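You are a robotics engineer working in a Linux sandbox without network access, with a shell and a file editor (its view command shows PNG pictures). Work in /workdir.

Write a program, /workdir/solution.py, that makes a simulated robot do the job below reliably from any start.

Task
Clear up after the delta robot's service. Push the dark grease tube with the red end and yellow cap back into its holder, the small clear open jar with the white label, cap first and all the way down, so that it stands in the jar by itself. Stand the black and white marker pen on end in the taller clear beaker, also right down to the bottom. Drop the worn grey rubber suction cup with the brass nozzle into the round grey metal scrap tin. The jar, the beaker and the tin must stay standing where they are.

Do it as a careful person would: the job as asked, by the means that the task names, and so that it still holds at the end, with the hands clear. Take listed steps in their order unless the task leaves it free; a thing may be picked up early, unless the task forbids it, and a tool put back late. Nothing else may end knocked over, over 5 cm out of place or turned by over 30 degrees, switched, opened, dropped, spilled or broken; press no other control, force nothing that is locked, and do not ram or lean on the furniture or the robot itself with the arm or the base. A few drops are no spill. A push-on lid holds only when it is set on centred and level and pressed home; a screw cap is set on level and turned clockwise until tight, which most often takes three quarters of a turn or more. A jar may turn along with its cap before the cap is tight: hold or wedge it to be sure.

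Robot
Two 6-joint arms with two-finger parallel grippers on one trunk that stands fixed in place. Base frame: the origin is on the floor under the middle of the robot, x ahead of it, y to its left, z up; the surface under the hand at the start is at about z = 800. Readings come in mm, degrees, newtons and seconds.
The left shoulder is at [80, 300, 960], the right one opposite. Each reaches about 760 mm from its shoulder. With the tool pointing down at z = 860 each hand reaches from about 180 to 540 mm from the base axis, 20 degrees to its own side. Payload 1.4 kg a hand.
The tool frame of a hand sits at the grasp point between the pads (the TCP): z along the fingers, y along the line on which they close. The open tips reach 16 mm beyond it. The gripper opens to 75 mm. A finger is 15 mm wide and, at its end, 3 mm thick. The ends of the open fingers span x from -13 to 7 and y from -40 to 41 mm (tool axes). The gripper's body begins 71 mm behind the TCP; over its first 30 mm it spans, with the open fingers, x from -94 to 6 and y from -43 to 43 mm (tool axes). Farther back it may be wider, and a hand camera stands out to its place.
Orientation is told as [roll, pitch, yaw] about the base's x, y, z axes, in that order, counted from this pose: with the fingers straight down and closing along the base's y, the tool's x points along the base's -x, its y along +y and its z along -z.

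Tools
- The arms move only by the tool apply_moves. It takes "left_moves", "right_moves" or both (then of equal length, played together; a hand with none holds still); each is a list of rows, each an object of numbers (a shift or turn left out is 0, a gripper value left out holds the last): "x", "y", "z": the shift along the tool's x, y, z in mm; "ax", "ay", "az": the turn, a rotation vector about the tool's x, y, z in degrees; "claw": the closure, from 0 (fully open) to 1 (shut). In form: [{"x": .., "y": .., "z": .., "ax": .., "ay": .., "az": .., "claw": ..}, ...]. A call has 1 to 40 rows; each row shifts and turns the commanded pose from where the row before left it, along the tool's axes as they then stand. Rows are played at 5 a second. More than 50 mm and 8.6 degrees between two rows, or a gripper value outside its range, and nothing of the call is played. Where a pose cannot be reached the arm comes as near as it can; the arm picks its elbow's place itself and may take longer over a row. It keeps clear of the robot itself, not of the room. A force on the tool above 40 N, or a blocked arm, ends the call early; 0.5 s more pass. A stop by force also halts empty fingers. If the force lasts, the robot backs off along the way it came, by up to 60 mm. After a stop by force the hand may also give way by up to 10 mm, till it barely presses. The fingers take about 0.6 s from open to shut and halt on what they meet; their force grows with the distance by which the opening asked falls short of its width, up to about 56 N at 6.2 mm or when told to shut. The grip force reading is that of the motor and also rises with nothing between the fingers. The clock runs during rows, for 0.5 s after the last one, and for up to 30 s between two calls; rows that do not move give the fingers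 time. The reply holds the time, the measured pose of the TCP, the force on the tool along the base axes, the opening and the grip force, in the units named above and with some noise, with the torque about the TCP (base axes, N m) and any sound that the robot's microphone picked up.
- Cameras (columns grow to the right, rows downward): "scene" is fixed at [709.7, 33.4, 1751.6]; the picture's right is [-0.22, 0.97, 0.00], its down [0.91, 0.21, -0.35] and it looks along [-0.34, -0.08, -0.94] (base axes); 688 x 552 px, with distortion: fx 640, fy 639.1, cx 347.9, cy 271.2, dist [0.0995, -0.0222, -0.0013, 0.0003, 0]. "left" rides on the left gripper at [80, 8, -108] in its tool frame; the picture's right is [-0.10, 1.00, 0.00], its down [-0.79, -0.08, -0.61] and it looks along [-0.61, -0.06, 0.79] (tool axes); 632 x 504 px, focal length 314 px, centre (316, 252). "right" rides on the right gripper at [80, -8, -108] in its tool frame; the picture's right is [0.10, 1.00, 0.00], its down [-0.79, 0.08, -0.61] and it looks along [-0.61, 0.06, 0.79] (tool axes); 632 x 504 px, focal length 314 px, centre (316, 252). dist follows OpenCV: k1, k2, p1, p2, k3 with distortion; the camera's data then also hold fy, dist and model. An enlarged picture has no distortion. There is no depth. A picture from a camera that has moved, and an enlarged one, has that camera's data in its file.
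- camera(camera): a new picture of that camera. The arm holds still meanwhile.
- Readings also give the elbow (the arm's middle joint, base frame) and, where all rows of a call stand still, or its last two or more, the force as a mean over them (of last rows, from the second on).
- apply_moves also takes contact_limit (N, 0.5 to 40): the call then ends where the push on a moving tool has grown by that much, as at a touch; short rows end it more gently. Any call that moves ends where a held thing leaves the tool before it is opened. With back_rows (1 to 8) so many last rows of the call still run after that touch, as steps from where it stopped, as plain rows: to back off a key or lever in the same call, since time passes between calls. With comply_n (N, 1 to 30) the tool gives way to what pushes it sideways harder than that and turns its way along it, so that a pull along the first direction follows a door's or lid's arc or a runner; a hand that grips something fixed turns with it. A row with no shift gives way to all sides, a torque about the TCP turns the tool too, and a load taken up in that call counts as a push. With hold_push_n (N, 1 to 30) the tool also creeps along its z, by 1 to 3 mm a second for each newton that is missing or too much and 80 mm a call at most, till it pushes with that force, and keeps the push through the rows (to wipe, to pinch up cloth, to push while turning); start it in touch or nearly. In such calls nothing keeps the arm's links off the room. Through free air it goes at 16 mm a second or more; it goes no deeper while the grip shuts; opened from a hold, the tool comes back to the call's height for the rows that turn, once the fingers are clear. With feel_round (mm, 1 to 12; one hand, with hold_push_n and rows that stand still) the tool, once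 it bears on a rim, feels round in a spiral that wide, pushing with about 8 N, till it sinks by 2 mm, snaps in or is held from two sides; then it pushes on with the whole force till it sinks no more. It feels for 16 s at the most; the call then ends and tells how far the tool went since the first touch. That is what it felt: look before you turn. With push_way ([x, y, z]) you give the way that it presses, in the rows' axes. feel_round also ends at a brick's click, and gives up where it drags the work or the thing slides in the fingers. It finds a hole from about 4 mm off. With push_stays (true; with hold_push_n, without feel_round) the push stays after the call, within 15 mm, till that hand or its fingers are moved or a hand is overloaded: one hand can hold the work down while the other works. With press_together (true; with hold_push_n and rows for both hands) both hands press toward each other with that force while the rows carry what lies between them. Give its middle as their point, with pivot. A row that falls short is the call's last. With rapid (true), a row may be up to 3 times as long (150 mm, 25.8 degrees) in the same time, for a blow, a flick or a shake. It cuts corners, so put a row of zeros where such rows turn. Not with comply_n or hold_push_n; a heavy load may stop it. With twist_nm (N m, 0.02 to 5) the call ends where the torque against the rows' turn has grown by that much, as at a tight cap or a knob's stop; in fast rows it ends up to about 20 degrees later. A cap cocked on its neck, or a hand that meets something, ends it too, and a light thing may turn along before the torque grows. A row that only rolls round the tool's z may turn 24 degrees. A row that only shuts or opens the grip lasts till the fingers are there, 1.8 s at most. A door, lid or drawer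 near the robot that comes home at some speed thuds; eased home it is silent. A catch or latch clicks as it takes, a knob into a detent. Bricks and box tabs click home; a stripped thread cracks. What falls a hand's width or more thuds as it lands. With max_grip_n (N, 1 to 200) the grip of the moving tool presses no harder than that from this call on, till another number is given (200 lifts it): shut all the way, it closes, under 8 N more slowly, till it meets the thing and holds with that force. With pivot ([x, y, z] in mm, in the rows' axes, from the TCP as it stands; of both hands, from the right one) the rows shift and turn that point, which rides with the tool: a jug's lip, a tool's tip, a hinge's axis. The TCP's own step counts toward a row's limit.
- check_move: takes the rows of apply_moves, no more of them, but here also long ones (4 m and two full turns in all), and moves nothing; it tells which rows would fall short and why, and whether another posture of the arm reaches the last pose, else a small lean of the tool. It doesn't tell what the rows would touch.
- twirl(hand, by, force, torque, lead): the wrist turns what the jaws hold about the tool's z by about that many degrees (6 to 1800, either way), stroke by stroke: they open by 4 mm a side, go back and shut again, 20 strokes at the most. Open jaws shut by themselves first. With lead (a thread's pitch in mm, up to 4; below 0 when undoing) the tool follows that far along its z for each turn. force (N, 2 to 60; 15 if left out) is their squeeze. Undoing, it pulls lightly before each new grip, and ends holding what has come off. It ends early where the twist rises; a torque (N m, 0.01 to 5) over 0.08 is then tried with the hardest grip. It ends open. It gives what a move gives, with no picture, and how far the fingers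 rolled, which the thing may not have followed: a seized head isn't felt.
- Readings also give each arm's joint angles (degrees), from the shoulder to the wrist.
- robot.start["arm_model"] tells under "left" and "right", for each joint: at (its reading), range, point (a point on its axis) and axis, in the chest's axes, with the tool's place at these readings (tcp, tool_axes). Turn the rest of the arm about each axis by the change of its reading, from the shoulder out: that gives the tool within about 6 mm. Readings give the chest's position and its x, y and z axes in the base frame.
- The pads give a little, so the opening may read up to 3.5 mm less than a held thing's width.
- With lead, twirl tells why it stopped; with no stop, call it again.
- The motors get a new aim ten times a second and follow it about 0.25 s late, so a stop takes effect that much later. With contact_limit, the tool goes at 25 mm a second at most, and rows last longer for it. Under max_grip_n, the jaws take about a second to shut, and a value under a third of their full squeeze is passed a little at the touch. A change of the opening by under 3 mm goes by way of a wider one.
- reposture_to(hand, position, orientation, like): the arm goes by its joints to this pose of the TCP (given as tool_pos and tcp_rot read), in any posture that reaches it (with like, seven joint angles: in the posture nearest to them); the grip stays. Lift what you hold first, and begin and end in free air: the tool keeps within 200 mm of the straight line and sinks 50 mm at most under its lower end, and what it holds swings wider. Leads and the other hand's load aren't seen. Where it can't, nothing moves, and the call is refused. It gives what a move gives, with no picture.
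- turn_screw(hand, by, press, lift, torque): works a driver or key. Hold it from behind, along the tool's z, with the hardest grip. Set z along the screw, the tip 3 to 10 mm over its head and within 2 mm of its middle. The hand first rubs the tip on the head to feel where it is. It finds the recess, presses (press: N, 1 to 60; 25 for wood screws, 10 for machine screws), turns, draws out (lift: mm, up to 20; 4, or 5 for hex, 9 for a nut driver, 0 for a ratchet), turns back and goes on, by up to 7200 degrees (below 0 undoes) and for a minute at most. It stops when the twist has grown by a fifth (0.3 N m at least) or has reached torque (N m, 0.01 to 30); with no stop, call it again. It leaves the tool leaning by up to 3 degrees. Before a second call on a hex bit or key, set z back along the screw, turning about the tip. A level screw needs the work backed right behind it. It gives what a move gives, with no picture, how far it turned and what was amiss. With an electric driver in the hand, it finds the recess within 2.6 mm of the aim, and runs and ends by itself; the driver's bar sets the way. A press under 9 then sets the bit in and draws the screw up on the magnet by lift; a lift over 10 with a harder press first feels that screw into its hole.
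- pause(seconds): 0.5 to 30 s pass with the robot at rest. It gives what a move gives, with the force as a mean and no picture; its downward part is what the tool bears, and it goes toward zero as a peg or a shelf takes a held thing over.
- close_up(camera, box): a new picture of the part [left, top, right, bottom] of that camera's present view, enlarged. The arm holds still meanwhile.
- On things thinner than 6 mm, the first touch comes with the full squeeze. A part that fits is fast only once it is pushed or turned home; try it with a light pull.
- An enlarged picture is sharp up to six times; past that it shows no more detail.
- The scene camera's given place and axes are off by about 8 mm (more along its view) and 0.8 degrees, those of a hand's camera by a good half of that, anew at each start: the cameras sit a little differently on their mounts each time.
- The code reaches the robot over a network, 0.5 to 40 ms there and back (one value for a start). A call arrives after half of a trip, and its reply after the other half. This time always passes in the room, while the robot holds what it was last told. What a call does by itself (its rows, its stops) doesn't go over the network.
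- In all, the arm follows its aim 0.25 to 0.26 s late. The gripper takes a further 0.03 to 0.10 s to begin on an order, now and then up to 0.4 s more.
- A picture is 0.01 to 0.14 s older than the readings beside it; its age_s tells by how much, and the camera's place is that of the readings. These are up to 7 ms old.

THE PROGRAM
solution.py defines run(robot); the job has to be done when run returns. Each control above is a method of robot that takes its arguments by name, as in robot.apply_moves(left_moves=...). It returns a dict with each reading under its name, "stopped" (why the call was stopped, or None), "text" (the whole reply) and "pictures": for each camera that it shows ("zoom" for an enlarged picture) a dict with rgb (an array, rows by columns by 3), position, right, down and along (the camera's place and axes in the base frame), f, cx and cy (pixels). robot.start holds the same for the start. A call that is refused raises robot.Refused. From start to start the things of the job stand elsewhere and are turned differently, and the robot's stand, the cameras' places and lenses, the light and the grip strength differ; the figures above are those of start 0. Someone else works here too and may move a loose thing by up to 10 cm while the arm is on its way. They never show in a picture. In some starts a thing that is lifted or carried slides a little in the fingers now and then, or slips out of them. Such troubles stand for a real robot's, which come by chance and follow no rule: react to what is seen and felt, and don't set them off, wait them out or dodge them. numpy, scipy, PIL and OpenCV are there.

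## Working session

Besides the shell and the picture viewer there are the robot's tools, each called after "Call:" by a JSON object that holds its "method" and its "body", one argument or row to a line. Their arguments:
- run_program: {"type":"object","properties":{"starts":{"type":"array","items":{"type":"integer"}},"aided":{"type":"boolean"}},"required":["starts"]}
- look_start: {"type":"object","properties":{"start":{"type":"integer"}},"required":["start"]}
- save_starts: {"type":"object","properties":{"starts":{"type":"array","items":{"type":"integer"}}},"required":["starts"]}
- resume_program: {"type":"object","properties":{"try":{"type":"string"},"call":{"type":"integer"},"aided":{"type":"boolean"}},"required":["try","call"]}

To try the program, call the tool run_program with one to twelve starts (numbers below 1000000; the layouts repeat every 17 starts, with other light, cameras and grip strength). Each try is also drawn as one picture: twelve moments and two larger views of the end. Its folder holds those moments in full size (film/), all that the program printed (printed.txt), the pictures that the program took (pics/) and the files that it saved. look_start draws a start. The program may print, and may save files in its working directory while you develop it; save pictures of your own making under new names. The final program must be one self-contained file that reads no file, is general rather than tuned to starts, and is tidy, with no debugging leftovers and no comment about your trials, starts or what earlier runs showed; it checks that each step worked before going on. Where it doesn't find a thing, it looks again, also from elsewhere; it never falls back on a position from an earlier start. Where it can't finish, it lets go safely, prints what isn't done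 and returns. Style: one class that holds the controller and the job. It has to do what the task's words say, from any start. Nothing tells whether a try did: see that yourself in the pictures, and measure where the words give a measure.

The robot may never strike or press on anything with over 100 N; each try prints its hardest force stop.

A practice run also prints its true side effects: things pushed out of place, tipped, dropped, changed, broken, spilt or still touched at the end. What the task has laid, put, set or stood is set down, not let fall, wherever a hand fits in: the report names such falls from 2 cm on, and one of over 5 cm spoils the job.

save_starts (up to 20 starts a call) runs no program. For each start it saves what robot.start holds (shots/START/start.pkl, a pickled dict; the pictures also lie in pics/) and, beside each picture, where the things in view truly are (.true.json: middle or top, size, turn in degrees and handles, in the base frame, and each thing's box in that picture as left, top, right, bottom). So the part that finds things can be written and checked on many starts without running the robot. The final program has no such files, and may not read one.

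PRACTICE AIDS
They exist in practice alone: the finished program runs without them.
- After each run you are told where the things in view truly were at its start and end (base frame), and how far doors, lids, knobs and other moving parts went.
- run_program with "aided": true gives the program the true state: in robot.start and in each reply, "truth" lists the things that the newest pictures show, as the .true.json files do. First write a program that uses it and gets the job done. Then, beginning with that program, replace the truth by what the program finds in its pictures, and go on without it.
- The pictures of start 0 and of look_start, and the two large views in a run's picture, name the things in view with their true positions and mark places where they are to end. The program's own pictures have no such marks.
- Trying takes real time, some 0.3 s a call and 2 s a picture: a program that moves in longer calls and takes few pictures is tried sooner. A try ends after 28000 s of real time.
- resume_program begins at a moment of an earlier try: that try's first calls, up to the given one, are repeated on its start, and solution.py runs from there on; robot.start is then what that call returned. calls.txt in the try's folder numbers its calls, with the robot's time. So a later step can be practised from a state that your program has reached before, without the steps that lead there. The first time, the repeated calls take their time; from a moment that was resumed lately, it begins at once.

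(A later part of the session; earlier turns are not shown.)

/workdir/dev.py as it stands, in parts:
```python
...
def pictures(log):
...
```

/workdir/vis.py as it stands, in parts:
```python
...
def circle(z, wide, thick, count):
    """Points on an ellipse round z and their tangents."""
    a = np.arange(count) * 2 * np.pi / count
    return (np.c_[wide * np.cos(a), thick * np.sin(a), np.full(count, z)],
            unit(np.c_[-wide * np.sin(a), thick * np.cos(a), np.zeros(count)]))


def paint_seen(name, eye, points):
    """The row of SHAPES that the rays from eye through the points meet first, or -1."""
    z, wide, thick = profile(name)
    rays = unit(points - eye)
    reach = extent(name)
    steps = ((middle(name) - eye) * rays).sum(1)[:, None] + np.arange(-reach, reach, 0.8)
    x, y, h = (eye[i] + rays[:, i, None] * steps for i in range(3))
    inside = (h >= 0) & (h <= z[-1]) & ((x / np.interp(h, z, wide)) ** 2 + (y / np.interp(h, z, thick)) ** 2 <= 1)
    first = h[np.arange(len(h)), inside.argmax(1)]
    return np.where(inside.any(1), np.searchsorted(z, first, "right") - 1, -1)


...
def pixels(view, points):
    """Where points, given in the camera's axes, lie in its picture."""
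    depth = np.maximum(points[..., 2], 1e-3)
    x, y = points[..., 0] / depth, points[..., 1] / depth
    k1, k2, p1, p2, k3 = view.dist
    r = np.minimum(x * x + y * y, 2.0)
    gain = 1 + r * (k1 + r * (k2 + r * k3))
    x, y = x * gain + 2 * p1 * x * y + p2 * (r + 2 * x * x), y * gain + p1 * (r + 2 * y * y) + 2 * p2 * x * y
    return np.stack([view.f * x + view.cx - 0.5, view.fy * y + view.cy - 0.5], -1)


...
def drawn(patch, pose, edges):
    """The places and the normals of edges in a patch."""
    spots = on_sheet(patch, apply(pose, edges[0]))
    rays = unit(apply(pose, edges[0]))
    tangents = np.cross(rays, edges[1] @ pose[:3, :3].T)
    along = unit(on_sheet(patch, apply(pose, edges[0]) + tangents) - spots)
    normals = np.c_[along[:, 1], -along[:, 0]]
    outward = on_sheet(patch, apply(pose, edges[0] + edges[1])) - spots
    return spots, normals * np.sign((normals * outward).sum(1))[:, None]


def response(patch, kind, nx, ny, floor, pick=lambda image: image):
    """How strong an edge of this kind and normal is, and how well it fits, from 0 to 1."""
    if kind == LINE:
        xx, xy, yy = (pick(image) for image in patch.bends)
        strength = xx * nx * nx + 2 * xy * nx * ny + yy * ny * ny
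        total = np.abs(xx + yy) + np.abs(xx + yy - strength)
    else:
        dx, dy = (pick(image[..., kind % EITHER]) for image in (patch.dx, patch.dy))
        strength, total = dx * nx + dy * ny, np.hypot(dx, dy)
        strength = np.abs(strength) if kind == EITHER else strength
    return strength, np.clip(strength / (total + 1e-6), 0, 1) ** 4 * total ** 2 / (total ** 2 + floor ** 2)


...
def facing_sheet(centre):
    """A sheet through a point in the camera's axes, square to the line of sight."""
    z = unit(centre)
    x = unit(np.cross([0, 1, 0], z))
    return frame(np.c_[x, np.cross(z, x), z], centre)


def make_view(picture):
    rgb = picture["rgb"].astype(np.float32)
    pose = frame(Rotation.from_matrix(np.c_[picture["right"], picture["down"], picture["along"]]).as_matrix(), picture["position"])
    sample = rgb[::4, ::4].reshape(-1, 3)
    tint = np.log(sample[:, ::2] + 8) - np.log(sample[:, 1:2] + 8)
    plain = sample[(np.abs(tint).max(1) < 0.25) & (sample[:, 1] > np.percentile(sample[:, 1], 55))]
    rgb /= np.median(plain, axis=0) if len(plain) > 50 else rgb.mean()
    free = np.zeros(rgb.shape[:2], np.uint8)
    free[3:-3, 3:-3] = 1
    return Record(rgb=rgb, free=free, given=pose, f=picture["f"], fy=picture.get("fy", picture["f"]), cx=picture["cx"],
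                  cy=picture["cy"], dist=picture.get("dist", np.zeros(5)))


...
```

```bash
mkdir -p /workdir/src; cd /workdir/src; cat > p1.py <<'E'
"""Stands the grease tube in its jar and the marker pen in the beaker, and drops the suction cup into the scrap tin.

Things are found by matching the edges of their shapes in the pictures. One Kalman filter holds their poses together with
the errors of the cameras and the arms. Grasps, set-down poses and paths are chosen by reach and clearance.
Lengths are in mm, angles in degrees, poses are 4 x 4 matrices.
"""
from functools import lru_cache
from types import SimpleNamespace as Record

import cv2
import numpy as np
from scipy.spatial.transform import Rotation

TABLE = 800.0
WORKSPACE = ((270, 830), (-400, 400))
HANDS = {"left": 1, "right": -1}
HOLDERS = {"tube": "jar", "pen": "beaker", "cup": "tin"}
FLOOR = 6.0
FULL_GAP = 75.0
UP = np.array([0.0, 0.0, 1.0])
DOWNWARD = np.diag([-1.0, 1.0, -1.0])

# Solids round their own z: (z, half width, half thickness, paint from here on).
SHAPES = {
    "tube": [(0, 14.1, 14.1, "yellow"), (19, 14.1, 14.1, "print"), (20, 15.3, 15.3, "print"), (60, 17, 14, "print"),
             (100, 21, 7.5, "print"), (125, 22.6, 3.7, "red"), (150, 24, 0.8, "red")],
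    "pen": [(0, 7.1, 7.1, "black"), (3, 9, 9, "black"), (48.7, 8.8, 8.8, "white"), (48.8, 8.4, 8.4, "white"),
            (127.2, 8.2, 8.2, "black"), (135, 8, 8, "black")],
    "cup": [(0, 26, 26, "grey"), (1, 26, 26, "grey"), (9, 15, 15, "grey"), (15.3, 20, 20, "grey"), (22, 15, 15, "grey"),
            (27.2, 19.5, 19.5, "grey"), (34, 11, 11, "grey"), (36.5, 11, 11, "grey"), (36.6, 6.1, 6.1, "yellow"),
            (46, 5.8, 5.8, "yellow")],
    "jar": [(0, 33, 33, "glass"), (8, 36, 36, "glass"), (42, 36, 36, "glass"), (54, 27.5, 27.5, "glass"),
            (68, 27.5, 27.5, "glass")],
    "beaker": [(0, 30.7, 30.7, "glass"), (99.5, 38, 38, "glass")],
    "tin": [(0, 44.1, 44.1, "grey"), (60, 44.4, 44.4, "grey")],
}
# The jar's red ring (radius, height), and how high the wall of each holder hides what is behind it.
JAR_RING = (29.1, 52.5)
OPAQUE_WALL = {"jar": 50, "beaker": 0, "tin": 60}
# The outline of a finger as its own camera sees it: x, y beyond the pad, z in the tool frame.
FINGER = np.array([[8.5, 21.9, -52.2], [7.9, 12.9, -29.0], [7.2, 7.0, -13.0], [6.9, 2.4, 14.5], [5.9, 0.0, 14.7],
                   [-4.0, -0.2, 14.0], [-16.7, -0.4, -1.4], [-31.7, 0.7, -17.8]])
# What an edge is looked for in: darkness, redness, yellowness, a step of either sign, a red line.
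DARK, RED, YELLOW, EITHER, LINE = range(5)
MIX = np.array([[-1 / 3, -1 / 3, -1 / 3], [1, -1, 0], [0.3, 0.7, -1]], np.float32)


# Poses

def unit(v):
    return v / (np.linalg.norm(v, axis=-1, keepdims=True) + 1e-12)


def frame(turn=np.eye(3), place=(0, 0, 0)):
    pose = np.zeros(np.broadcast_shapes(np.shape(turn)[:-2], np.shape(place)[:-1]) + (4, 4))
    pose[..., :3, :3], pose[..., :3, 3], pose[..., 3, 3] = turn, place, 1
    return pose


def turned(vectors):
    """The poses that turn by these rotation vectors."""
    matrices = Rotation.from_rotvec(np.reshape(vectors, (-1, 3)), degrees=True).as_matrix()
    return frame(matrices.reshape(np.shape(vectors)[:-1] + (3, 3)))


def about(axis, degrees):
    return turned(np.multiply.outer(degrees, np.eye(3)["xyz".index(axis)]))


def shifted(vectors):
    return frame(place=vectors)


def twist(v):
    """The pose of a shift and a rotation vector."""
    return shifted(v[..., :3]) @ turned(v[..., 3:])


def untwist(pose):
    turn = Rotation.from_matrix(pose[..., :3, :3].reshape(-1, 3, 3)).as_rotvec(degrees=True)
    return np.concatenate([pose[..., :3, 3], turn.reshape(pose.shape[:-2] + (3,))], -1)


def inv(pose):
    return np.linalg.inv(pose)


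def apply(pose, points):
    points = np.asarray(points, float)
    if points.ndim == 1:
        return pose[..., :3, :3] @ points + pose[..., :3, 3]
    return points @ np.swapaxes(pose[..., :3, :3], -1, -2) + pose[..., None, :3, 3]


def around(point, motion):
    """The motion, made about a point instead of the origin."""
    return shifted(point) @ motion @ shifted(-point)


def pointing(heading, pitch):
    """The tool with its fingers closing level, leaning by pitch from straight down towards heading."""
    return about("z", heading) @ about("y", -np.asarray(pitch, float)) @ frame(DOWNWARD)


def between(start, end, shares):
    """Poses on the straight way from start to end."""
    return start @ twist(np.multiply.outer(shares, untwist(inv(start) @ end)))


def apart(a, b):
    """The distance and the angle between poses."""
    step = untwist(inv(a) @ b)
    return np.linalg.norm(step[..., :3], axis=-1), np.linalg.norm(step[..., 3:], axis=-1)


# Shapes

@lru_cache
def profile(name):
    return np.array([row[:3] for row in SHAPES[name]], float).T


def length(name):
    return SHAPES[name][-1][0]


def middle(name):
    return UP * (length(name) / 2 if name in SHAPES else -10)


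def extent(name):
    z, wide, _ = profile(name)
    return np.hypot(z - z[-1] / 2, wide).max()


def circle(z, wide, thick, count):
    """Points on an ellipse round z and their tangents."""
    a = np.arange(count) * 2 * np.pi / count
    return (np.c_[wide * np.cos(a), thick * np.sin(a), np.full(count, z)],
            unit(np.c_[-wide * np.sin(a), thick * np.cos(a), np.zeros(count)]))


def march(name, eye, points, step):
    """Walks through a shape along the rays from eye: distance, height and radius as a share of the shape's."""
    z, wide, thick = profile(name)
    rays = unit(points - eye)
    far = ((middle(name) - eye) * rays).sum(1)[:, None] + np.arange(-extent(name), extent(name), step)
    x, y, h = (eye[i] + rays[:, i, None] * far for i in range(3))
    radius = np.hypot(x / np.interp(h, z, wide), y / np.interp(h, z, thick))
    return far, h, np.where((h >= 0) & (h <= z[-1]), radius, np.inf)


def paint_seen(name, eye, points):
    """The row of SHAPES that the rays from eye through the points meet first, or -1."""
    _, h, radius = march(name, eye, points, 0.8)
    first = h[np.arange(len(h)), (radius <= 1).argmax(1)]
    return np.where(radius.min(1) <= 1, np.searchsorted(profile(name)[0], first, "right") - 1, -1)


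def hides(name, eye, points):
    """Which of the points a thing hides from eye, all in its own axes."""
    far, h, radius = march(name, eye, points, 2.0)
    solid = (radius <= 1) & (far < np.linalg.norm(points - eye, axis=1)[:, None] - 2)
    if name in OPAQUE_WALL:
        solid &= (radius > 0.93) & (h < OPAQUE_WALL[name])
    return solid.any(1)


def distance_to(name, points):
    """How far points, given in a thing's axes, are from it; a holder counts as its wall."""
    z, wide, thick = profile(name)
    x, y, h = np.abs(points[..., 0]), points[..., 1], points[..., 2]
    nearest = np.inf
    for offset in (-12, 0, 12) if name in ("cup", "jar") else (0,):
        level = np.clip(h + offset, 0, z[-1])
        radius = np.interp(level, z, thick)
        beside = np.hypot(np.maximum(x - np.interp(level, z, wide - thick), 0), y) - radius
        nearest = np.minimum(nearest, np.hypot(beside if name in OPAQUE_WALL else np.maximum(beside, 0), h - level))
    return nearest


def filling(name):
    """Balls (x, y, z, radius) that roughly fill a thing."""
    z, wide, thick = profile(name)
    heights = np.linspace(10, z[-1] - 8, int(z[-1] / 14))
    radii = np.maximum(np.interp(heights, z, thick), 19 if name == "cup" else 6)
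    sides = np.maximum(np.interp(heights, z, wide) - radii, 0)
    return np.unique(np.concatenate([np.c_[way * sides, 0 * sides, heights, radii] for way in (1, -1)]) + 0.0, axis=0)


def lowest(name, pose):
    """The height of a thing's lowest point."""
    rings = np.concatenate([circle(*row, 16)[0] for row in profile(name).T])
    return apply(pose, rings)[..., 2].min(-1)


def resting(name):
    """The poses in which a thing may rest on the table, with its middle over the origin."""
    standing, lying = np.eye(4)[None], about("z", np.arange(0, 360, 6 if name == "pen" else 10))
    poses = {"tube": [about("z", np.arange(0, 180, 20)), lying @ about("x", 90)],
             "pen": [lying @ about("x", 90), np.stack([np.eye(4), about("x", 180)])],
             "cup": [standing, lying[::2] @ about("x", 112)]}.get(name, [standing])
    poses = [group @ shifted(-middle(name)) for group in poses]
    return [shifted(np.outer(TABLE - lowest(name, group), UP)) @ group for group in poses]


E
cat > p2.py <<'E'
# Edges

def edge_kind(a, b):
    """How the edge between two paints shows: its kind, and +1 or -1 for the side that has more of it."""
    order = (("yellow", YELLOW), ("red", RED), ("black", DARK), ("grey", DARK), ("glass", DARK), ("print", EITHER))
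    for paint, kind in order:
        if a != b and paint in (a, b) and {a, b} != {"red", "print"}:
            return kind, 1 if a == paint else -1
    return (EITHER, 1) if {a, b} == {"white", None} else (-1, 0)


def edges_of(name, points, across, kinds):
    weights = np.bincount(kinds)[kinds] ** -0.5 * np.where(kinds == EITHER, 0.7, 1)
    return Record(points=points, across=across, kinds=kinds, weights=weights / weights.sum(),
                  floor=0.03 if name == "beaker" else 0.12)


@lru_cache(8192)
def outline(name, eye):
    """The edges of a thing as seen from eye, in its own axes."""
    eye = np.array(eye)
    if name == "fingers":
        lines = [(FINGER + [0, FULL_GAP / 2, 0]) * [1, side, 1] for side in (1, -1)]
        lines = np.stack([lines[0], lines[1][::-1]])
        along = np.repeat(np.diff(lines, axis=1).reshape(-1, 3), 4, 0)
        points = np.repeat(lines[:, :-1].reshape(-1, 3), 4, 0) + along * (np.arange(len(along))[:, None] % 4 + 0.5) / 4
        return edges_of(name, points, unit(np.cross(along, points - eye)), np.full(len(points), DARK))
    if name == "jar":
        points, tangents = circle(JAR_RING[1], JAR_RING[0], JAR_RING[0], 60)
        return edges_of(name, points, unit(np.cross(tangents, points - eye)), np.full(60, LINE))
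    z, wide, thick = profile(name)
    parts = [circle(*row, int(12 + row[1] * 1.2)) for row in zip(z, wide, thick)]
    for i in np.flatnonzero(np.diff(z) > 3):
        low, tangents = circle(z[i], wide[i], thick[i], 180)
        along = circle(z[i + 1], wide[i + 1], thick[i + 1], 180)[0] - low
        count = int(np.ceil((z[i + 1] - z[i]) / 6))
        for share in (np.arange(count) + 0.5) / count:
            points = low + share * along
            facing = (np.cross(tangents, along) * (eye - points)).sum(1) > 0
            limb = facing != np.roll(facing, 1)
            parts.append((points[limb], unit(along[limb])))
    points, tangents = (np.concatenate(part) for part in zip(*parts))
    across = unit(np.cross(tangents, points - eye))
    paints = [row[3] for row in SHAPES[name]] + [None]
    sides = [paint_seen(name, eye, points + way * across) for way in (0.7, -0.7)]
    kinds, signs = np.array([edge_kind(paints[a], paints[b]) for a, b in zip(*sides)]).T
    if name in OPAQUE_WALL:
        rim = (points[:, 2] == z[-1]) & (kinds < 0)
        kinds[rim], signs[rim] = EITHER, 1
    spots = np.round(unit(points - eye) * np.linalg.norm(eye - middle(name)) / 2)
    keep = np.flatnonzero(kinds >= 0)
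    keep = keep[np.unique(np.c_[spots, kinds][keep], axis=0, return_index=True)[1]]
    return edges_of(name, points[keep], (across * signs[:, None])[keep], kinds[keep])


def edges_seen(name, pose, rounding, others=()):
    """The outline of a thing at a pose in the camera's axes; what other things (name, pose) hide gets no weight."""
    eye = inv(pose)[:3, 3] - middle(name)
    step = 2 ** np.round(np.log2(np.linalg.norm(eye) * rounding))
    edges = outline(name, tuple(np.round(eye / step) * step + middle(name)))
    weights = edges.weights.copy()
    for other, place in others:
        weights[hides(other, inv(place)[:3, 3], apply(inv(place) @ pose, edges.points))] = 0
    return Record(**{**vars(edges), "weights": weights})


# Pictures

def make_view(picture):
    """A picture, scaled so that plain light surfaces read 1, with its camera and a mask of what is free to see."""
    rgb = picture["rgb"].astype(np.float32)
    sample = rgb[::4, ::4].reshape(-1, 3)
    tint = np.log(sample[:, ::2] + 8) - np.log(sample[:, 1:2] + 8)
    plain = sample[(np.abs(tint).max(1) < 0.25) & (sample[:, 1] > np.percentile(sample[:, 1], 55))]
    rgb /= np.median(plain, axis=0) if len(plain) > 50 else rgb.mean() + 1
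    free = np.zeros(rgb.shape[:2], np.uint8)
    free[3:-3, 3:-3] = 1
    axes = Rotation.from_matrix(np.c_[picture["right"], picture["down"], picture["along"]]).as_matrix()
    return Record(rgb=rgb, free=free, given=frame(axes, picture["position"]), f=picture["f"], cx=picture["cx"],
                  fy=picture.get("fy", picture["f"]), cy=picture["cy"], dist=picture.get("dist", np.zeros(5)))


def pixels(view, points):
    """Where points, given in the camera's axes, lie in its picture."""
    depth = np.maximum(points[..., 2], 1e-3)
    x, y = points[..., 0] / depth, points[..., 1] / depth
    k1, k2, p1, p2, k3 = view.dist
    r = np.minimum(x * x + y * y, 2.0)
    gain = 1 + r * (k1 + r * (k2 + r * k3))
    x, y = x * gain + 2 * p1 * x * y + p2 * (r + 2 * x * x), y * gain + p1 * (r + 2 * y * y) + 2 * p2 * x * y
    return np.clip(np.stack([view.f * x + view.cx - 0.5, view.fy * y + view.cy - 0.5], -1), -9000, 9000)


def cover(view, balls, margin):
    """Marks what the hull of these balls, given in the camera's axes, hides."""
    ways = unit(np.array(np.meshgrid(*[(-1, 0, 1)] * 3)).reshape(3, -1).T)
    points = (balls[:, None, :3] + (balls[:, None, 3:] + margin) * ways).reshape(-1, 3)
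    points = points[points[:, 2] > 10]
    if len(points):
        cv2.fillConvexPoly(view.free, cv2.convexHull(pixels(view, points).astype(np.int32)), 0)


def facing_sheet(centre):
    """A sheet through a point in the camera's axes, square to the line of sight."""
    z = unit(centre)
    x = unit(np.cross([0, 1, 0], z))
    return frame(np.c_[x, np.cross(z, x), z], centre)


def cut_out(view, sheet, half, grain):
    """The picture laid on a square sheet (a pose in the camera's axes), grain mm to a pixel, with its slopes."""
    size = int(half / grain)
    ticks = np.arange(-size, size + 1) * grain
    x, y = np.meshgrid(ticks, ticks)
    where = pixels(view, apply(sheet, np.stack([x, y, 0 * x], -1))).astype(np.float32)
    dense = np.clip(np.linalg.norm(where[size, size + 1] - where[size, size]), 0.1, 10)
    source = cv2.GaussianBlur(view.rgb, (0, 0), 0.45 * dense) if dense > 1.3 else view.rgb
    blur = max(1.0, 1.0 / dense)
    rgb = cv2.remap(source, where, None, cv2.INTER_CUBIC, borderMode=cv2.BORDER_REPLICATE)
    rgb = cv2.GaussianBlur(rgb, (0, 0), blur * 0.8)
    level = cv2.GaussianBlur(rgb.mean(2), (0, 0), 6 * blur) + 0.15
    mixed = rgb @ MIX.T
    dx, dy = (cv2.Sobel(mixed, cv2.CV_32F, *order) * (blur * 0.4) / level[..., None] for order in ((1, 0), (0, 1)))
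    width = max(blur * 0.7, 1.0 / grain)
    red = cv2.GaussianBlur(mixed[..., RED], (0, 0), width)
    bends = [cv2.Sobel(red, cv2.CV_32F, *order) * (width ** 2 * -1.5) / level for order in ((2, 0), (1, 1), (0, 2))]
    return Record(rgb=rgb, free=cv2.remap(view.free, where, None, cv2.INTER_NEAREST), dx=dx, dy=dy, bends=bends,
                  sheet=sheet, grain=grain, size=size, blur=blur, maps={})


def on_sheet(sheet, points):
    """Where points, given in the camera's axes, appear on a sheet."""
    back = inv(sheet)
    eye = back[:3, 3]
    rays = apply(back, points) - eye
    return eye[:2] - rays[..., :2] * eye[2] / rays[..., 2:]


def drawn(patch, pose, edges):
    """The places and the normals of edges in a patch."""
    points, across = apply(pose, edges.points), edges.across @ pose[:3, :3].T
    spots, ahead, aside = on_sheet(patch.sheet, np.stack([points, points + np.cross(unit(points), across), points + across]))
    normals = unit(ahead - spots)[:, ::-1] * [1, -1]
    return spots / patch.grain + patch.size, normals * np.sign((normals * (aside - spots)).sum(1))[:, None]


def response(patch, kind, nx, ny, floor, pick=lambda image: image):
    """How strong an edge of this kind and normal is, and how well it fits, from 0 to 1."""
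    if kind == LINE:
        xx, xy, yy = (pick(image) for image in patch.bends)
        strength = xx * nx * nx + 2 * xy * nx * ny + yy * ny * ny
        total = np.abs(xx + yy) + np.abs(xx + yy - strength)
    else:
        dx, dy = (pick(image[..., kind % EITHER]) for image in (patch.dx, patch.dy))
        strength, total = dx * nx + dy * ny, np.hypot(dx, dy)
        strength = np.abs(strength) if kind == EITHER else strength
    return strength, np.clip(strength / (total + 1e-6), 0, 1) ** 4 * total ** 2 / (total ** 2 + floor ** 2)


def slide(patch, pose, edges, reach):
    """Slides edges over a patch by up to reach; gives the best score and its shift along the sheet."""
    spots, normals = drawn(patch, pose, edges)
    ways = np.round(np.arctan2(normals[:, 1], normals[:, 0]) / (np.pi / 8)).astype(int) % 16
    reach = int(reach / patch.grain)
    total = np.zeros((2 * reach + 1, 2 * reach + 1), np.float32)
    inside = (np.abs(spots - patch.size).max(1) < patch.size - reach) & (edges.weights > 0)
    rows = np.c_[np.round(spots), ways, edges.kinds][inside].astype(int).tolist()
    for (x, y, way, kind), weight in zip(rows, edges.weights[inside].tolist()):
        key = kind, way, edges.floor
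        if key not in patch.maps:
            fit = response(patch, kind, float(np.cos(way * np.pi / 8)), float(np.sin(way * np.pi / 8)), edges.floor)[1]
            patch.maps[key] = np.where(patch.free > 0, cv2.dilate(fit, np.ones((2, 2))), 0.25).astype(np.float32)
        total += weight * patch.maps[key][y - reach:y + reach + 1, x - reach:x + reach + 1]
    y, x = np.unravel_index(total.argmax(), total.shape)
    return total[y, x] + 0.25 * edges.weights[~inside].sum(), np.array([x - reach, y - reach, 0]) * patch.grain


def trace(patch, pose, edges, reach):
    """Looks for each edge within reach; gives the planes through the camera that hold it, its fit and its weight."""
    spots, normals = drawn(patch, pose, edges)
    reach = max(reach / patch.grain, 1.5 * patch.blur)
    steps = np.linspace(-reach, reach, 2 * int(reach * 2) + 1)
    where = (spots[:, None] + steps[:, None] * normals[:, None]).astype(np.float32)
    strength, fit = np.zeros((2,) + where.shape[:2])
    for kind in set(edges.kinds):
        own = edges.kinds == kind
        strength[own], fit[own] = response(patch, kind, normals[own, :1], normals[own, 1:], edges.floor,
                                           lambda image: cv2.remap(image, where[own], None, cv2.INTER_LINEAR))
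    free = cv2.remap(patch.free, where, None, cv2.INTER_NEAREST)[:, len(steps) // 2]
    left, centre, right = strength[:, :-2], strength[:, 1:-1], strength[:, 2:]
    peaks = ((centre >= left) & (centre > right)) * fit[:, 1:-1]
    best = (peaks * np.sqrt(np.abs(centre)) / (1 + (steps[1:-1] / reach) ** 2)).argmax(1)
    left, centre, right, peaks = (a[np.arange(len(best)), best] for a in (left, centre, right, peaks))
    fraction = np.clip(0.5 * (right - left) / (2 * centre - left - right + 1e-9), -1, 1)
    found = spots + (steps[best + 1] + (steps[1] - steps[0]) * fraction)[:, None] * normals
    ends = [apply(patch.sheet, np.c_[(p - patch.size) * patch.grain, np.zeros(len(p))])
            for p in (found, found + normals[:, ::-1] * [1, -1])]
    return unit(np.cross(*ends)), peaks, edges.weights * free


def match(view, name, expected, doubt, others=()):
    """Fits a thing near its expected pose in the camera's axes, within doubt (a covariance about its middle).

    Gives the change of pose, the doubt that is left, the share of the outline in sight and how well that fits.
    """
    centre = middle(name)
    sheet = facing_sheet(apply(expected, centre))
    aside = sheet[:3, :2].T @ expected[:3, :3]
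    edges = edges_seen(name, expected, 0.05, others)
    spots = on_sheet(sheet, apply(expected, edges.points))
    size = min(np.abs(spots).max() * 1.15 + 10, 180)
    reach = min(3 * np.sqrt(np.linalg.eigvalsh(aside @ doubt[:3, :3] @ aside.T).max()) + 3, 110)
    patch = cut_out(view, sheet, size + reach, 1.5)
    firmness = np.linalg.inv(doubt)

    def posed(change):
        return expected @ around(centre, twist(change))

    draws = np.random.default_rng(0).standard_normal((12, 6)) @ np.linalg.cholesky(doubt).T
    draws[:, :3] -= draws[:, :3] @ aside.T @ aside
    smear = np.percentile(np.abs(on_sheet(sheet, apply(posed(draws), edges.points)) - spots), 90)
    change, scale = np.zeros(6), 1.0
    while True:
        tried = []
        for guess in change + scale * np.r_[np.zeros((1, 6)), draws, -draws][:25 if smear * scale > 1.5 else 1]:
            pose = posed(guess)
            score, shift = slide(patch, pose, edges if smear < 8 else edges_seen(name, pose, 0.15, others), reach)
            guess[:3] += shift[:2] @ aside * (1 + guess[:3] @ expected[:3, :3].T @ sheet[:3, 2] / np.linalg.norm(sheet[:3, 3]))
            tried.append((score - 0.002 * min(guess @ firmness @ guess, 50), guess))
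        change, scale, reach = max(tried, key=lambda entry: entry[0])[1], scale * 0.45, min(reach, 4 + smear * scale)
        if smear * scale < 1.5:
            break

    pose = posed(change)
    noise = max(0.5, 0.6 * np.linalg.norm(sheet[:3, 3]) / view.f)
    patch = cut_out(view, facing_sheet(apply(pose, centre)), size, 0.6)
    for reach in (3, 2, 1.5, 1.2):
        edges = edges_seen(name, pose, 0.02, others)
        planes, fit, weights = trace(patch, pose, edges, reach)
        for _ in range(3):
            misses = (apply(pose, edges.points) * planes).sum(1)
            normals = planes @ pose[:3, :3]
            slopes = np.c_[planes @ expected[:3, :3], np.radians(np.cross(edges.points - centre, normals))]
            trust = 12 * weights * fit ** 2 / (noise ** 2 + (misses / reach * 1.5) ** 2)
            left = np.linalg.inv(slopes.T * trust @ slopes + firmness)
            change = change - left @ (slopes.T @ (trust * misses) + firmness @ change)
            pose = posed(change)
    score = (weights * fit / (1 + (misses / (2 * noise)) ** 4)).sum() / (weights.sum() + 0.03)
    return Record(change=change, left=left, pose=pose, seen=weights.sum(), score=score, surprise=change @ firmness @ change)


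def sweep(view, camera, name, poses):
    """Tries a thing in these resting poses all over the workspace; gives the best places, best first."""
    (near, far), (right, left) = WORKSPACE
    height = poses[0, 2, 3] + poses[0, 2, 2] * length(name) / 2
    sheet = inv(camera) @ shifted([(near + far) / 2, (right + left) / 2, height])
    patch = cut_out(view, sheet, (left - right) / 2 + 200, 2.0)
    relief = np.abs(apply(poses[0], outline(name, (300, 300, 900)).points)[:, 2] - height).max()
    reach = np.clip(3 * (camera[2, 3] - height) / (relief + 1), 15, 100)
    found = []
    for x in np.arange(near + reach, far + reach, 2 * reach):
        for y in np.arange(right + reach, left + reach, 2 * reach):
            cell = np.round(on_sheet(sheet, apply(inv(camera), [x, y, height])) / patch.grain).astype(int) + patch.size
            span = int(reach / patch.grain)
            if patch.free[cell[1] - span:cell[1] + span, cell[0] - span:cell[0] + span].any():
                for pose in inv(camera) @ shifted([x, y, 0]) @ poses:
                    score, shift = slide(patch, pose, edges_seen(name, pose, 0.15), reach + 2)
                    found.append((score, shifted(shift) @ camera @ pose))
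    places = []
    for _, pose in sorted(found, key=lambda entry: -entry[0]):
        spot = apply(pose, middle(name))
        if sum(np.linalg.norm(spot - apply(other, middle(name))) < 25 for other in places) < min(len(poses), 2):
            places.append(pose)
            if len(places) == 5:
                break
    return places


E
cat > p3.py <<'E'
# Arms

def motions(arm, angles):
    """How each link has moved from where the arm's model has it, at these joint angles."""
    links = around(arm.points, turned((angles - arm.at)[..., None] * arm.axes))
    for joint in range(1, 6):
        links[..., joint, :, :] = links[..., joint - 1, :, :] @ links[..., joint, :, :]
    return links


def tool_at(arm, angles):
    return motions(arm, angles)[..., 5, :, :] @ arm.tool


def make_arm(model, chest):
    """The six real joints of an arm, restated with the tool straight down so that all axes lie along the base's."""
    at, limits, points, axes = (np.delete(np.array(model[key], float), 2, 0) for key in ("at", "range", "point", "axis"))
    axes_of_tool = Rotation.from_matrix(np.transpose(model["tool_axes"])).as_matrix()
    arm = Record(at=at, points=points + chest, axes=unit(axes), tool=frame(axes_of_tool, np.add(model["tcp"], chest)))
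    square = np.array([0, 30, 90, 60, 90, 0.0])
    links = motions(arm, square)
    points = apply(links, arm.points[:, None])[:, 0]
    points[4:] = points[5, 0], points[0, 1], points[4, 2]
    return Record(at=square, points=points, axes=np.round((links[:, :3, :3] @ arm.axes[..., None])[..., 0]),
                  tool=links[5] @ arm.tool, limits=limits)


def solve(arm, poses):
    """The joint angles, elbow up, that bring the tool to these poses."""
    motion = poses @ inv(arm.tool)
    wrist = apply(motion, arm.points[5]) - arm.points[0]
    swing = np.degrees(np.arctan2(wrist[..., 1], wrist[..., 0]))
    rest = about("z", -swing) @ motion
    tip = np.arctan2(rest[..., 0, 2], rest[..., 2, 2])
    side, roll = -np.arcsin(np.clip(rest[..., 1, 2], -1, 1)), np.arctan2(rest[..., 1, 0], rest[..., 1, 1])
    flat = (arm.points - arm.points[0]) @ [1, 0, 1j]
    upper, fore, last = np.diff(flat[1:5])
    span = np.hypot(wrist[..., 0], wrist[..., 1]) + 1j * wrist[..., 2] - last * np.exp(-1j * tip) - flat[1]
    bend = np.arccos(np.clip((abs(span) ** 2 - abs(upper) ** 2 - abs(fore) ** 2) / (2 * abs(upper * fore)), -1, 1))
    elbow = bend + np.angle(fore / upper)
    shoulder = np.angle((upper + fore * np.exp(-1j * elbow)) / span)
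    turns = np.stack([np.radians(swing), shoulder, elbow, tip - shoulder - elbow, side, roll], -1)
    return arm.at + np.degrees(turns) * arm.axes.sum(1)


def slack(arm, angles):
    """How many degrees are left to the nearest joint limit or to a nearly straight elbow."""
    straight = angles[..., 2] - arm.at[2] - np.degrees(np.angle(np.divide(*np.diff(arm.points[3:0:-1] @ [1, 0, 1j]))))
    return np.minimum(np.minimum(angles - arm.limits[:, 0], arm.limits[:, 1] - angles).min(-1), (straight - 15) / 2)


def torques(arm, angles):
    """The torque of the arm's own weight on each joint, in N m."""
    links = motions(arm, angles)
    centres = np.r_[arm.points[:1], (arm.points[1:3] + arm.points[2:4]) / 2, arm.points[4:], [apply(arm.tool, [-40, 0, -85])]]
    centres, points = (apply(links, p[:, None])[:, 0] / 1000 for p in (centres, arm.points))
    weights = np.outer([0, 1.4, 1.0, 0.45, 0.4, 0.7], -9.81 * UP)
    return np.array([np.cross(centres[j:] - points[j], weights[j:]).sum(0) @ links[j, :3, :3] @ arm.axes[j] for j in range(6)])


def hand_parts(gap):
    """The convex parts of a hand in its tool frame, each as balls (x, y, z, radius)."""
    parts = []
    for side in (1, -1):
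        rods = [np.linspace((tip, 3, 13, 3), (root, 12, -60, 12), 8) for tip, root in ((4, -5), (0, -28), (-2, -50), (-3, -72))]
        parts.append((np.concatenate(rods) + [0, gap / 2, 0, 0]) * [1, side, 1, 1])
    body = [(x, y, -88, 20) for x in (-13, -44, -74) for y in (-32, 0, 32)]
    motor, stalk = [(-44, 0, -125, 35), (-44, 0, -167, 38)], np.linspace((5, 0, -128, 11), (62, 0, -118, 11), 4)
    return parts + [np.array(part, float) for part in (body, motor, stalk, [(84, 0, -113, 20)])]


def placed(pose, balls):
    centres = apply(pose, balls[..., :3])
    return np.concatenate([centres, np.broadcast_to(balls[..., 3:], centres.shape[:-1] + (1,))], -1)


def arm_parts(arm, angles, gap):
    """The convex parts of an arm and its hand in the base frame."""
    links = motions(arm, angles)
    parts = [placed(links[..., 5, :, :] @ arm.tool, part) for part in hand_parts(gap)]
    for joint, count in ((1, 5), (2, 7), (3, 2)):
        rod = np.c_[np.linspace(arm.points[joint], arm.points[joint + 1], count), np.full(count, 40)]
        parts.append(placed(links[..., joint, :, :], rod))
    return parts


E
cd /workdir; cat > tk.py <<'E'
import pickle,time
exec(''.join(open(f'src/p{i}.py').read() for i in (1,2,3)))
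np.set_printoptions(precision=2,suppress=True,linewidth=170)
log=pickle.load(open('runs/006_start7/log.pkl','rb')); st=log[0][2]
for h in HANDS:
    arm=make_arm(st['arm_model'][h],np.array(st['chest position']))
    print(arm)
    for n,k,o in log[::9]:
        if 'time' in o:
            T=frame(Rotation.from_euler('xyz',o[h+'_tcp_rot'],degrees=True).as_matrix()@DOWNWARD,o[h+'_tool_pos'])
            q=solve(arm,T); print(q-np.delete(o[h+'_joint angles'],2),apart(tool_at(arm,q),T),slack(arm,q),torques(arm,q))
q=solve(arm,shifted([900,-300,900])@pointing(0,70)); print(q,slack(arm,q))
for n in SHAPES: print(n,[(len(g),g[0][:3,3]) for g in resting(n)],len(filling(n)))
E
python3 tk.py
```

```text
namespace(at=array([ 0., 30., 90., 60., 90.,  0.]), points=array([[  60.  ,  299.9 ,  919.1 ],
       [  80.  ,  299.89,  960.  ],
       [ 212.02,  299.86, 1188.61],
       [ 454.13,  299.92, 1118.04],
       [ 454.2 ,  299.9 , 1044.07],
       [ 454.2 ,  299.9 , 1044.07]]), axes=array([[ 0.,  0., -1.],
       [-0.,  1.,  0.],
       [-0.,  1., -0.],
       [-0.,  1., -0.],
       [ 1.,  0.,  0.],
       [-0.,  0.,  1.]]), tool=array([[ -1.  ,  -0.  ,   0.  , 410.19],
       [ -0.  ,   1.  ,  -0.  , 299.85],
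       [ -0.  ,  -0.  ,  -1.  , 877.81],
       [  0.  ,   0.  ,   0.  ,   1.  ]]), limits=array([[-148.,  173.],
       [ -88.,  118.],
       [   2.,  175.],
       [ -88.,   88.],
       [   2.,  178.],
       [-118.,  118.]]))
[-0.06  0.03  0.01 -0.03  0.   -0.06] (np.float64(3.5040636720219573e-13), np.float64(4.5455814794591125e-15)) 34.43479022749794 [ 0.    5.83  4.65 -0.03 -0.    0.  ]
[-0.02 -0.05 -0.01  0.02 -0.08 -0.03] (np.float64(1.6077746776921858e-13), np.float64(3.8030798109632744e-15)) 35.86675467173396 [0.   6.24 6.04 0.97 0.09 0.  ]
[ 0.03 -0.1   0.09 -0.01 -0.06 -0.12] (np.float64(1.6077746776921858e-13), np.float64(8.757028791890815e-15)) 43.418252651298204 [ 0.    5.52  6.26  1.22 -0.14 -0.02]
[-0.1  -0.08  0.04 -0.04 -0.09 -0.16] (np.float64(2.604892696897332e-13), np.float64(1.1286036134174452e-14)) 18.542235881601016 [ 0.    0.69  5.5   0.69 -0.01  0.  ]
[ 0.02  0.09 -0.02  0.05  0.06 -0.04] (np.float64(3.06111178766429e-13), np.float64(1.802527216307993e-14)) 18.453339269182308 [ 0.    0.7   5.5   0.69 -0.01  0.  ]
[-0.14 -0.03  0.02  0.02 -0.1  -0.19] (np.float64(3.770565843246231e-13), np.float64(1.0903697192352083e-14)) 18.478404096629077 [ 0.    0.68  5.5   0.69 -0.01  0.  ]
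namespace(at=array([ 0., 30., 90., 60., 90.,  0.]), points=array([[  60.  , -300.1 ,  919.1 ],
       [  80.  , -300.03,  960.  ],
       [ 211.97, -300.11, 1188.59],
       [ 454.14, -300.07, 1118.06],
       [ 454.18, -300.1 , 1044.11],
       [ 454.18, -300.1 , 1044.11]]), axes=array([[ 0.,  0.,  1.],
       [-0.,  1., -0.],
       [-0.,  1., -0.],
       [-0.,  1., -0.],
       [-1., -0.,  0.],
       [-0.,  0., -1.]]), tool=array([[  -1.  ,    0.  ,   -0.  ,  410.14],
       [   0.  ,    1.  ,    0.  , -300.11],
       [   0.  ,    0.  ,   -1.  ,  877.73],
       [   0.  ,    0.  ,    0.  ,    1.  ]]), limits=array([[-148.,  173.],
       [ -88.,  118.],
       [   2.,  175.],
       [ -88.,   88.],
       [   2.,  178.],
       [-118.,  118.]]))
[ 0.02 -0.04 -0.02  0.06 -0.    0.02] (np.float64(1.6077746776921858e-13), np.float64(4.319019034788284e-15)) 28.440854906578757 [ 0.    8.65  4.86 -0.01 -0.    0.  ]
[0.02 0.01 0.05 0.03 0.07 0.13] (np.float64(1.6077746776921858e-13), np.float64(1.0893180571554493e-14)) 18.668843938474538 [ 0.    0.74  5.51  0.69 -0.    0.  ]
[ 0.06  0.02  0.02  0.06 -0.01  0.07] (np.float64(3.457650183405701e-13), np.float64(8.722938697931596e-15)) 18.641075456786297 [ 0.    0.74  5.51  0.68 -0.    0.  ]
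[ 0.06  0.23 -0.42  0.23 -0.    0.04] (np.float64(3.410605131648481e-13), np.float64(8.982434212201206e-15)) 1.9111190194686607 [ 0.   11.18  5.22  0.66 -0.1   0.  ]
[ 0.03  0.01 -0.01 -0.05  0.02  0.08] (np.float64(1.6077746776921858e-13), np.float64(1.596217128790222e-14)) 22.613764875479575 [0.   8.22 5.66 0.7  0.01 0.01]
[ 0.04  0.11 -0.17  0.15 -0.    0.08] (np.float64(2.7847474288855413e-13), np.float64(5.94415967275437e-15)) 17.94735599627127 [ 0.    8.38  5.46  0.49  0.06 -0.01]
[ 0.01 84.05 13.76 12.19 90.01  0.  ] -7.5
tube [(9, array([  0.,   0., 800.])), (36, array([  0. ,  75. , 815.3]))] 19
pen [(60, array([  0. ,  67.5, 809. ])), (2, array([  0.,   0., 800.]))] 9
cup [(1, array([  0.,   0., 800.])), (18, array([  0.  ,  21.33, 828.27]))] 3
jar [(1, array([  0.,   0., 800.]))] 4
beaker [(1, array([  0.,   0., 800.]))] 7
tin [(1, array([  0.,   0., 800.]))] 4
```

```bash
cd /workdir; python3 - <<'E'
import pickle, numpy as np
log=pickle.load(open('runs/004_start0/log.pkl','rb'))
for n,k,o in log[:22]:
    for c,p in o.get('pictures',{}).items():
        print(n,k,c,p['rgb'].shape,{a:np.round(b,4) for a,b in p.items() if a not in('rgb','model')}) if n=='close_up' or n=='camera' else 0
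log=pickle.load(open('runs/006_start0/log.pkl','rb'))
for n,k,o in log[:8]:
    for c,p in o.get('pictures',{}).items():
        if c in('scene','zoom'): print(n,k,c,p['rgb'].shape,{a:np.round(b,4) for a,b in p.items() if a not in('rgb','model')})
print([o['text'] for n,k,o in log if n=='apply_moves'][0])
E
```

```text
camera {'camera': 'left'} left (504, 632, 3) {'position': array([183.2, 263.9, 924.1]), 'right': array([0.4064, 0.9124, 0.0469]), 'down': array([ 0.2609, -0.1652,  0.9512]), 'along': array([ 0.8756, -0.3743, -0.3052]), 'f': np.float64(314.3), 'cx': np.float64(316.0), 'cy': np.float64(252.0), 'age_s': np.float64(0.05)}
close_up {'camera': 'left', 'box': [101, 129, 507, 454]} zoom (504, 632, 3) {'position': array([183.2, 263.9, 924.1]), 'right': array([0.4065, 0.9124, 0.0469]), 'down': array([ 0.2609, -0.1652,  0.9512]), 'along': array([ 0.8756, -0.3744, -0.3052]), 'f': np.float64(487.4), 'cx': np.float64(334.6), 'cy': np.float64(190.7), 'age_s': np.float64(0.037)}
camera {'camera': 'left'} left (504, 632, 3) {'position': array([264.3, 160.4, 914.8]), 'right': array([0.6068, 0.7928, 0.0568]), 'down': array([ 0.1677, -0.1976,  0.9658]), 'along': array([ 0.7769, -0.5766, -0.2528]), 'f': np.float64(314.3), 'cx': np.float64(316.0), 'cy': np.float64(252.0), 'age_s': np.float64(0.02)}
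close_up {'camera': 'left', 'box': [224, 147, 442, 322]} zoom (504, 632, 3) {'position': array([264.3, 160.4, 914.8]), 'right': array([0.6069, 0.7928, 0.0568]), 'down': array([ 0.1677, -0.1976,  0.9658]), 'along': array([ 0.7769, -0.5767, -0.2528]), 'f': np.float64(905.1), 'cx': np.float64(267.0), 'cy': np.float64(302.4), 'age_s': np.float64(0.04)}
camera {'camera': 'left'} left (504, 632, 3) {'position': array([264.3, 160.4, 914.8]), 'right': array([0.6069, 0.7927, 0.0567]), 'down': array([ 0.1677, -0.1976,  0.9658]), 'along': array([ 0.7768, -0.5767, -0.2528]), 'f': np.float64(314.3), 'cx': np.float64(316.0), 'cy': np.float64(252.0), 'age_s': np.float64(0.027)}
close_up {'camera': 'left', 'box': [152, 190, 370, 365]} zoom (504, 632, 3) {'position': array([264.3, 160.4, 914.8]), 'right': array([0.607 , 0.7927, 0.0567]), 'down': array([ 0.1677, -0.1975,  0.9658]), 'along': array([ 0.7767, -0.5768, -0.2528]), 'f': np.float64(905.1), 'cx': np.float64(474.4), 'cy': np.float64(178.6), 'age_s': np.float64(0.024)}
camera {'camera': 'right'} right (504, 632, 3) {'position': array([ 345.9, -255.8,  909.6]), 'right': array([-0.2754,  0.9595, -0.0604]), 'down': array([0.2186, 0.1237, 0.9679]), 'along': array([ 0.9362,  0.2534, -0.2438]), 'f': np.float64(314.3), 'cx': np.float64(316.0), 'cy': np.float64(252.0), 'age_s': np.float64(0.029)}
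close_up {'camera': 'right', 'box': [236, 149, 377, 261]} zoom (504, 632, 3) {'position': array([ 345.9, -255.8,  909.6]), 'right': array([-0.2755,  0.9594, -0.0604]), 'down': array([0.2186, 0.1237, 0.9679]), 'along': array([ 0.9361,  0.2534, -0.2438]), 'f': np.float64(1408.7), 'cx': np.float64(358.6), 'cy': np.float64(462.7), 'age_s': np.float64(0.049)}
camera {'camera': 'right'} right (504, 632, 3) {'position': array([ 345.9, -255.8,  909.6]), 'right': array([-0.2756,  0.9594, -0.0603]), 'down': array([0.2187, 0.1237, 0.9679]), 'along': array([ 0.9361,  0.2535, -0.2439]), 'f': np.float64(314.3), 'cx': np.float64(316.0), 'cy': np.float64(252.0), 'age_s': np.float64(0.046)}
close_up {'camera': 'right', 'box': [321, 200, 477, 325]} zoom (504, 632, 3) {'position': array([ 345.9, -255.8,  909.5]), 'right': array([-0.2757,  0.9594, -0.0603]), 'down': array([0.2188, 0.1237, 0.9679]), 'along': array([ 0.9361,  0.2536, -0.244 ]), 'f': np.float64(1267.2), 'cx': np.float64(-18.7), 'cy': np.float64(209.7), 'age_s': np.float64(0.033)}
camera {'camera': 'right'} right (504, 632, 3) {'position': array([ 345.9, -255.8,  909.5]), 'right': array([-0.2757,  0.9594, -0.0603]), 'down': array([0.2191, 0.1237, 0.9678]), 'along': array([ 0.936 ,  0.2536, -0.2442]), 'f': np.float64(314.3), 'cx': np.float64(316.0), 'cy': np.float64(252.0), 'age_s': np.float64(0.019)}
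close_up {'camera': 'right', 'box': [347, 135, 628, 360]} zoom (504, 632, 3) {'position': array([ 345.9, -255.8,  909.4]), 'right': array([-0.2758,  0.9594, -0.0602]), 'down': array([0.2195, 0.1238, 0.9677]), 'along': array([ 0.9359,  0.2536, -0.2447]), 'f': np.float64(704.0), 'cx': np.float64(-68.2), 'cy': np.float64(262.1), 'age_s': np.float64(0.049)}
start None scene (552, 688, 3) {'position': array([ 709.7,   33.4, 1751.6]), 'right': array([-0.2237,  0.9746,  0.    ]), 'down': array([ 0.9125,  0.2095, -0.3515]), 'along': array([-0.3426, -0.0786, -0.9362]), 'f': np.float64(640.0), 'cx': np.float64(347.9), 'cy': np.float64(271.2), 'fy': np.float64(639.1), 'dist': array([ 0.0995, -0.0222, -0.0013,  0.0003,  0.    ]), 'age_s': np.float64(0.059)}
camera {'camera': 'scene'} scene (552, 688, 3) {'position': array([ 709.7,   33.4, 1751.6]), 'right': array([-0.2237,  0.9746,  0.    ]), 'down': array([ 0.9125,  0.2095, -0.3515]), 'along': array([-0.3426, -0.0786, -0.9362]), 'f': np.float64(640.0), 'cx': np.float64(347.9), 'cy': np.float64(271.2), 'fy': np.float64(639.1), 'dist': array([ 0.0995, -0.0222, -0.0013,  0.0003,  0.    ]), 'age_s': np.float64(0.075)}
close_up {'camera': 'scene', 'box': [383, 247, 563, 391]} zoom (548, 688, 3) {'position': array([ 709.7,   33.4, 1751.6]), 'right': array([-0.2237,  0.9746,  0.    ]), 'down': array([ 0.9125,  0.2095, -0.3515]), 'along': array([-0.3426, -0.0786, -0.9362]), 'f': np.float64(2437.2), 'cx': np.float64(-127.7), 'cy': np.float64(92.3), 'age_s': np.float64(0.105)}
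close_up {'camera': 'scene', 'box': [284, 274, 464, 418]} zoom (548, 688, 3) {'position': array([ 709.7,   33.4, 1751.6]), 'right': array([-0.2237,  0.9746,  0.    ]), 'down': array([ 0.9125,  0.2095, -0.3515]), 'along': array([-0.3426, -0.0786, -0.9362]), 'f': np.float64(2442.6), 'cx': np.float64(245.1), 'cy': np.float64(-10.9), 'age_s': np.float64(0.059)}
close_up {'camera': 'scene', 'box': [211, 192, 391, 336]} zoom (548, 688, 3) {'position': array([ 709.7,   33.4, 1751.6]), 'right': array([-0.2237,  0.9746,  0.    ]), 'down': array([ 0.9125,  0.2095, -0.3515]), 'along': array([-0.3426, -0.0786, -0.9362]), 'f': np.float64(2435.8), 'cx': np.float64(521.2), 'cy': np.float64(301.0), 'age_s': np.float64(0.089)}
time: 2.1
left_tool_pos: [252.1, 301.2, 901.6]
left_tcp_rot: [0.2, -0.1, 0.0]
left_force: [4.0, 0.0, 1.6]
left_moment: [0.03, -0.02, -0.03]
left_finger_gap: 75.1
left_finger_force: 0.1
left_joint angles: [-0.1, -5.0, 0.0, 127.5, 57.4, 90.2, -0.1]
left_elbow: [57.1, 300.2, 1223.0]
right_tool_pos: [396.9, -299.2, 884.1]
right_tcp_rot: [-0.4, 0.0, 0.6]
right_force: [0.3, -0.2, -0.7]
right_moment: [-0.01, -0.01, 0.03]
right_finger_gap: 75.1
right_finger_force: 0.1
right_joint angles: [0.3, 26.8, 0.0, 93.3, 59.9, 90.4, -0.3]
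right_elbow: [198.8, -299.1, 1196.1]
left joints allow a turn about the tool's z of: [130.0, -130.0]
chest position: [-0.0, -0.0, 960.1]
chest axes: [[1.0, 0.0, 0.0], [0.0, 1.0, 0.0], [0.0, 0.0, 1.0]]
```

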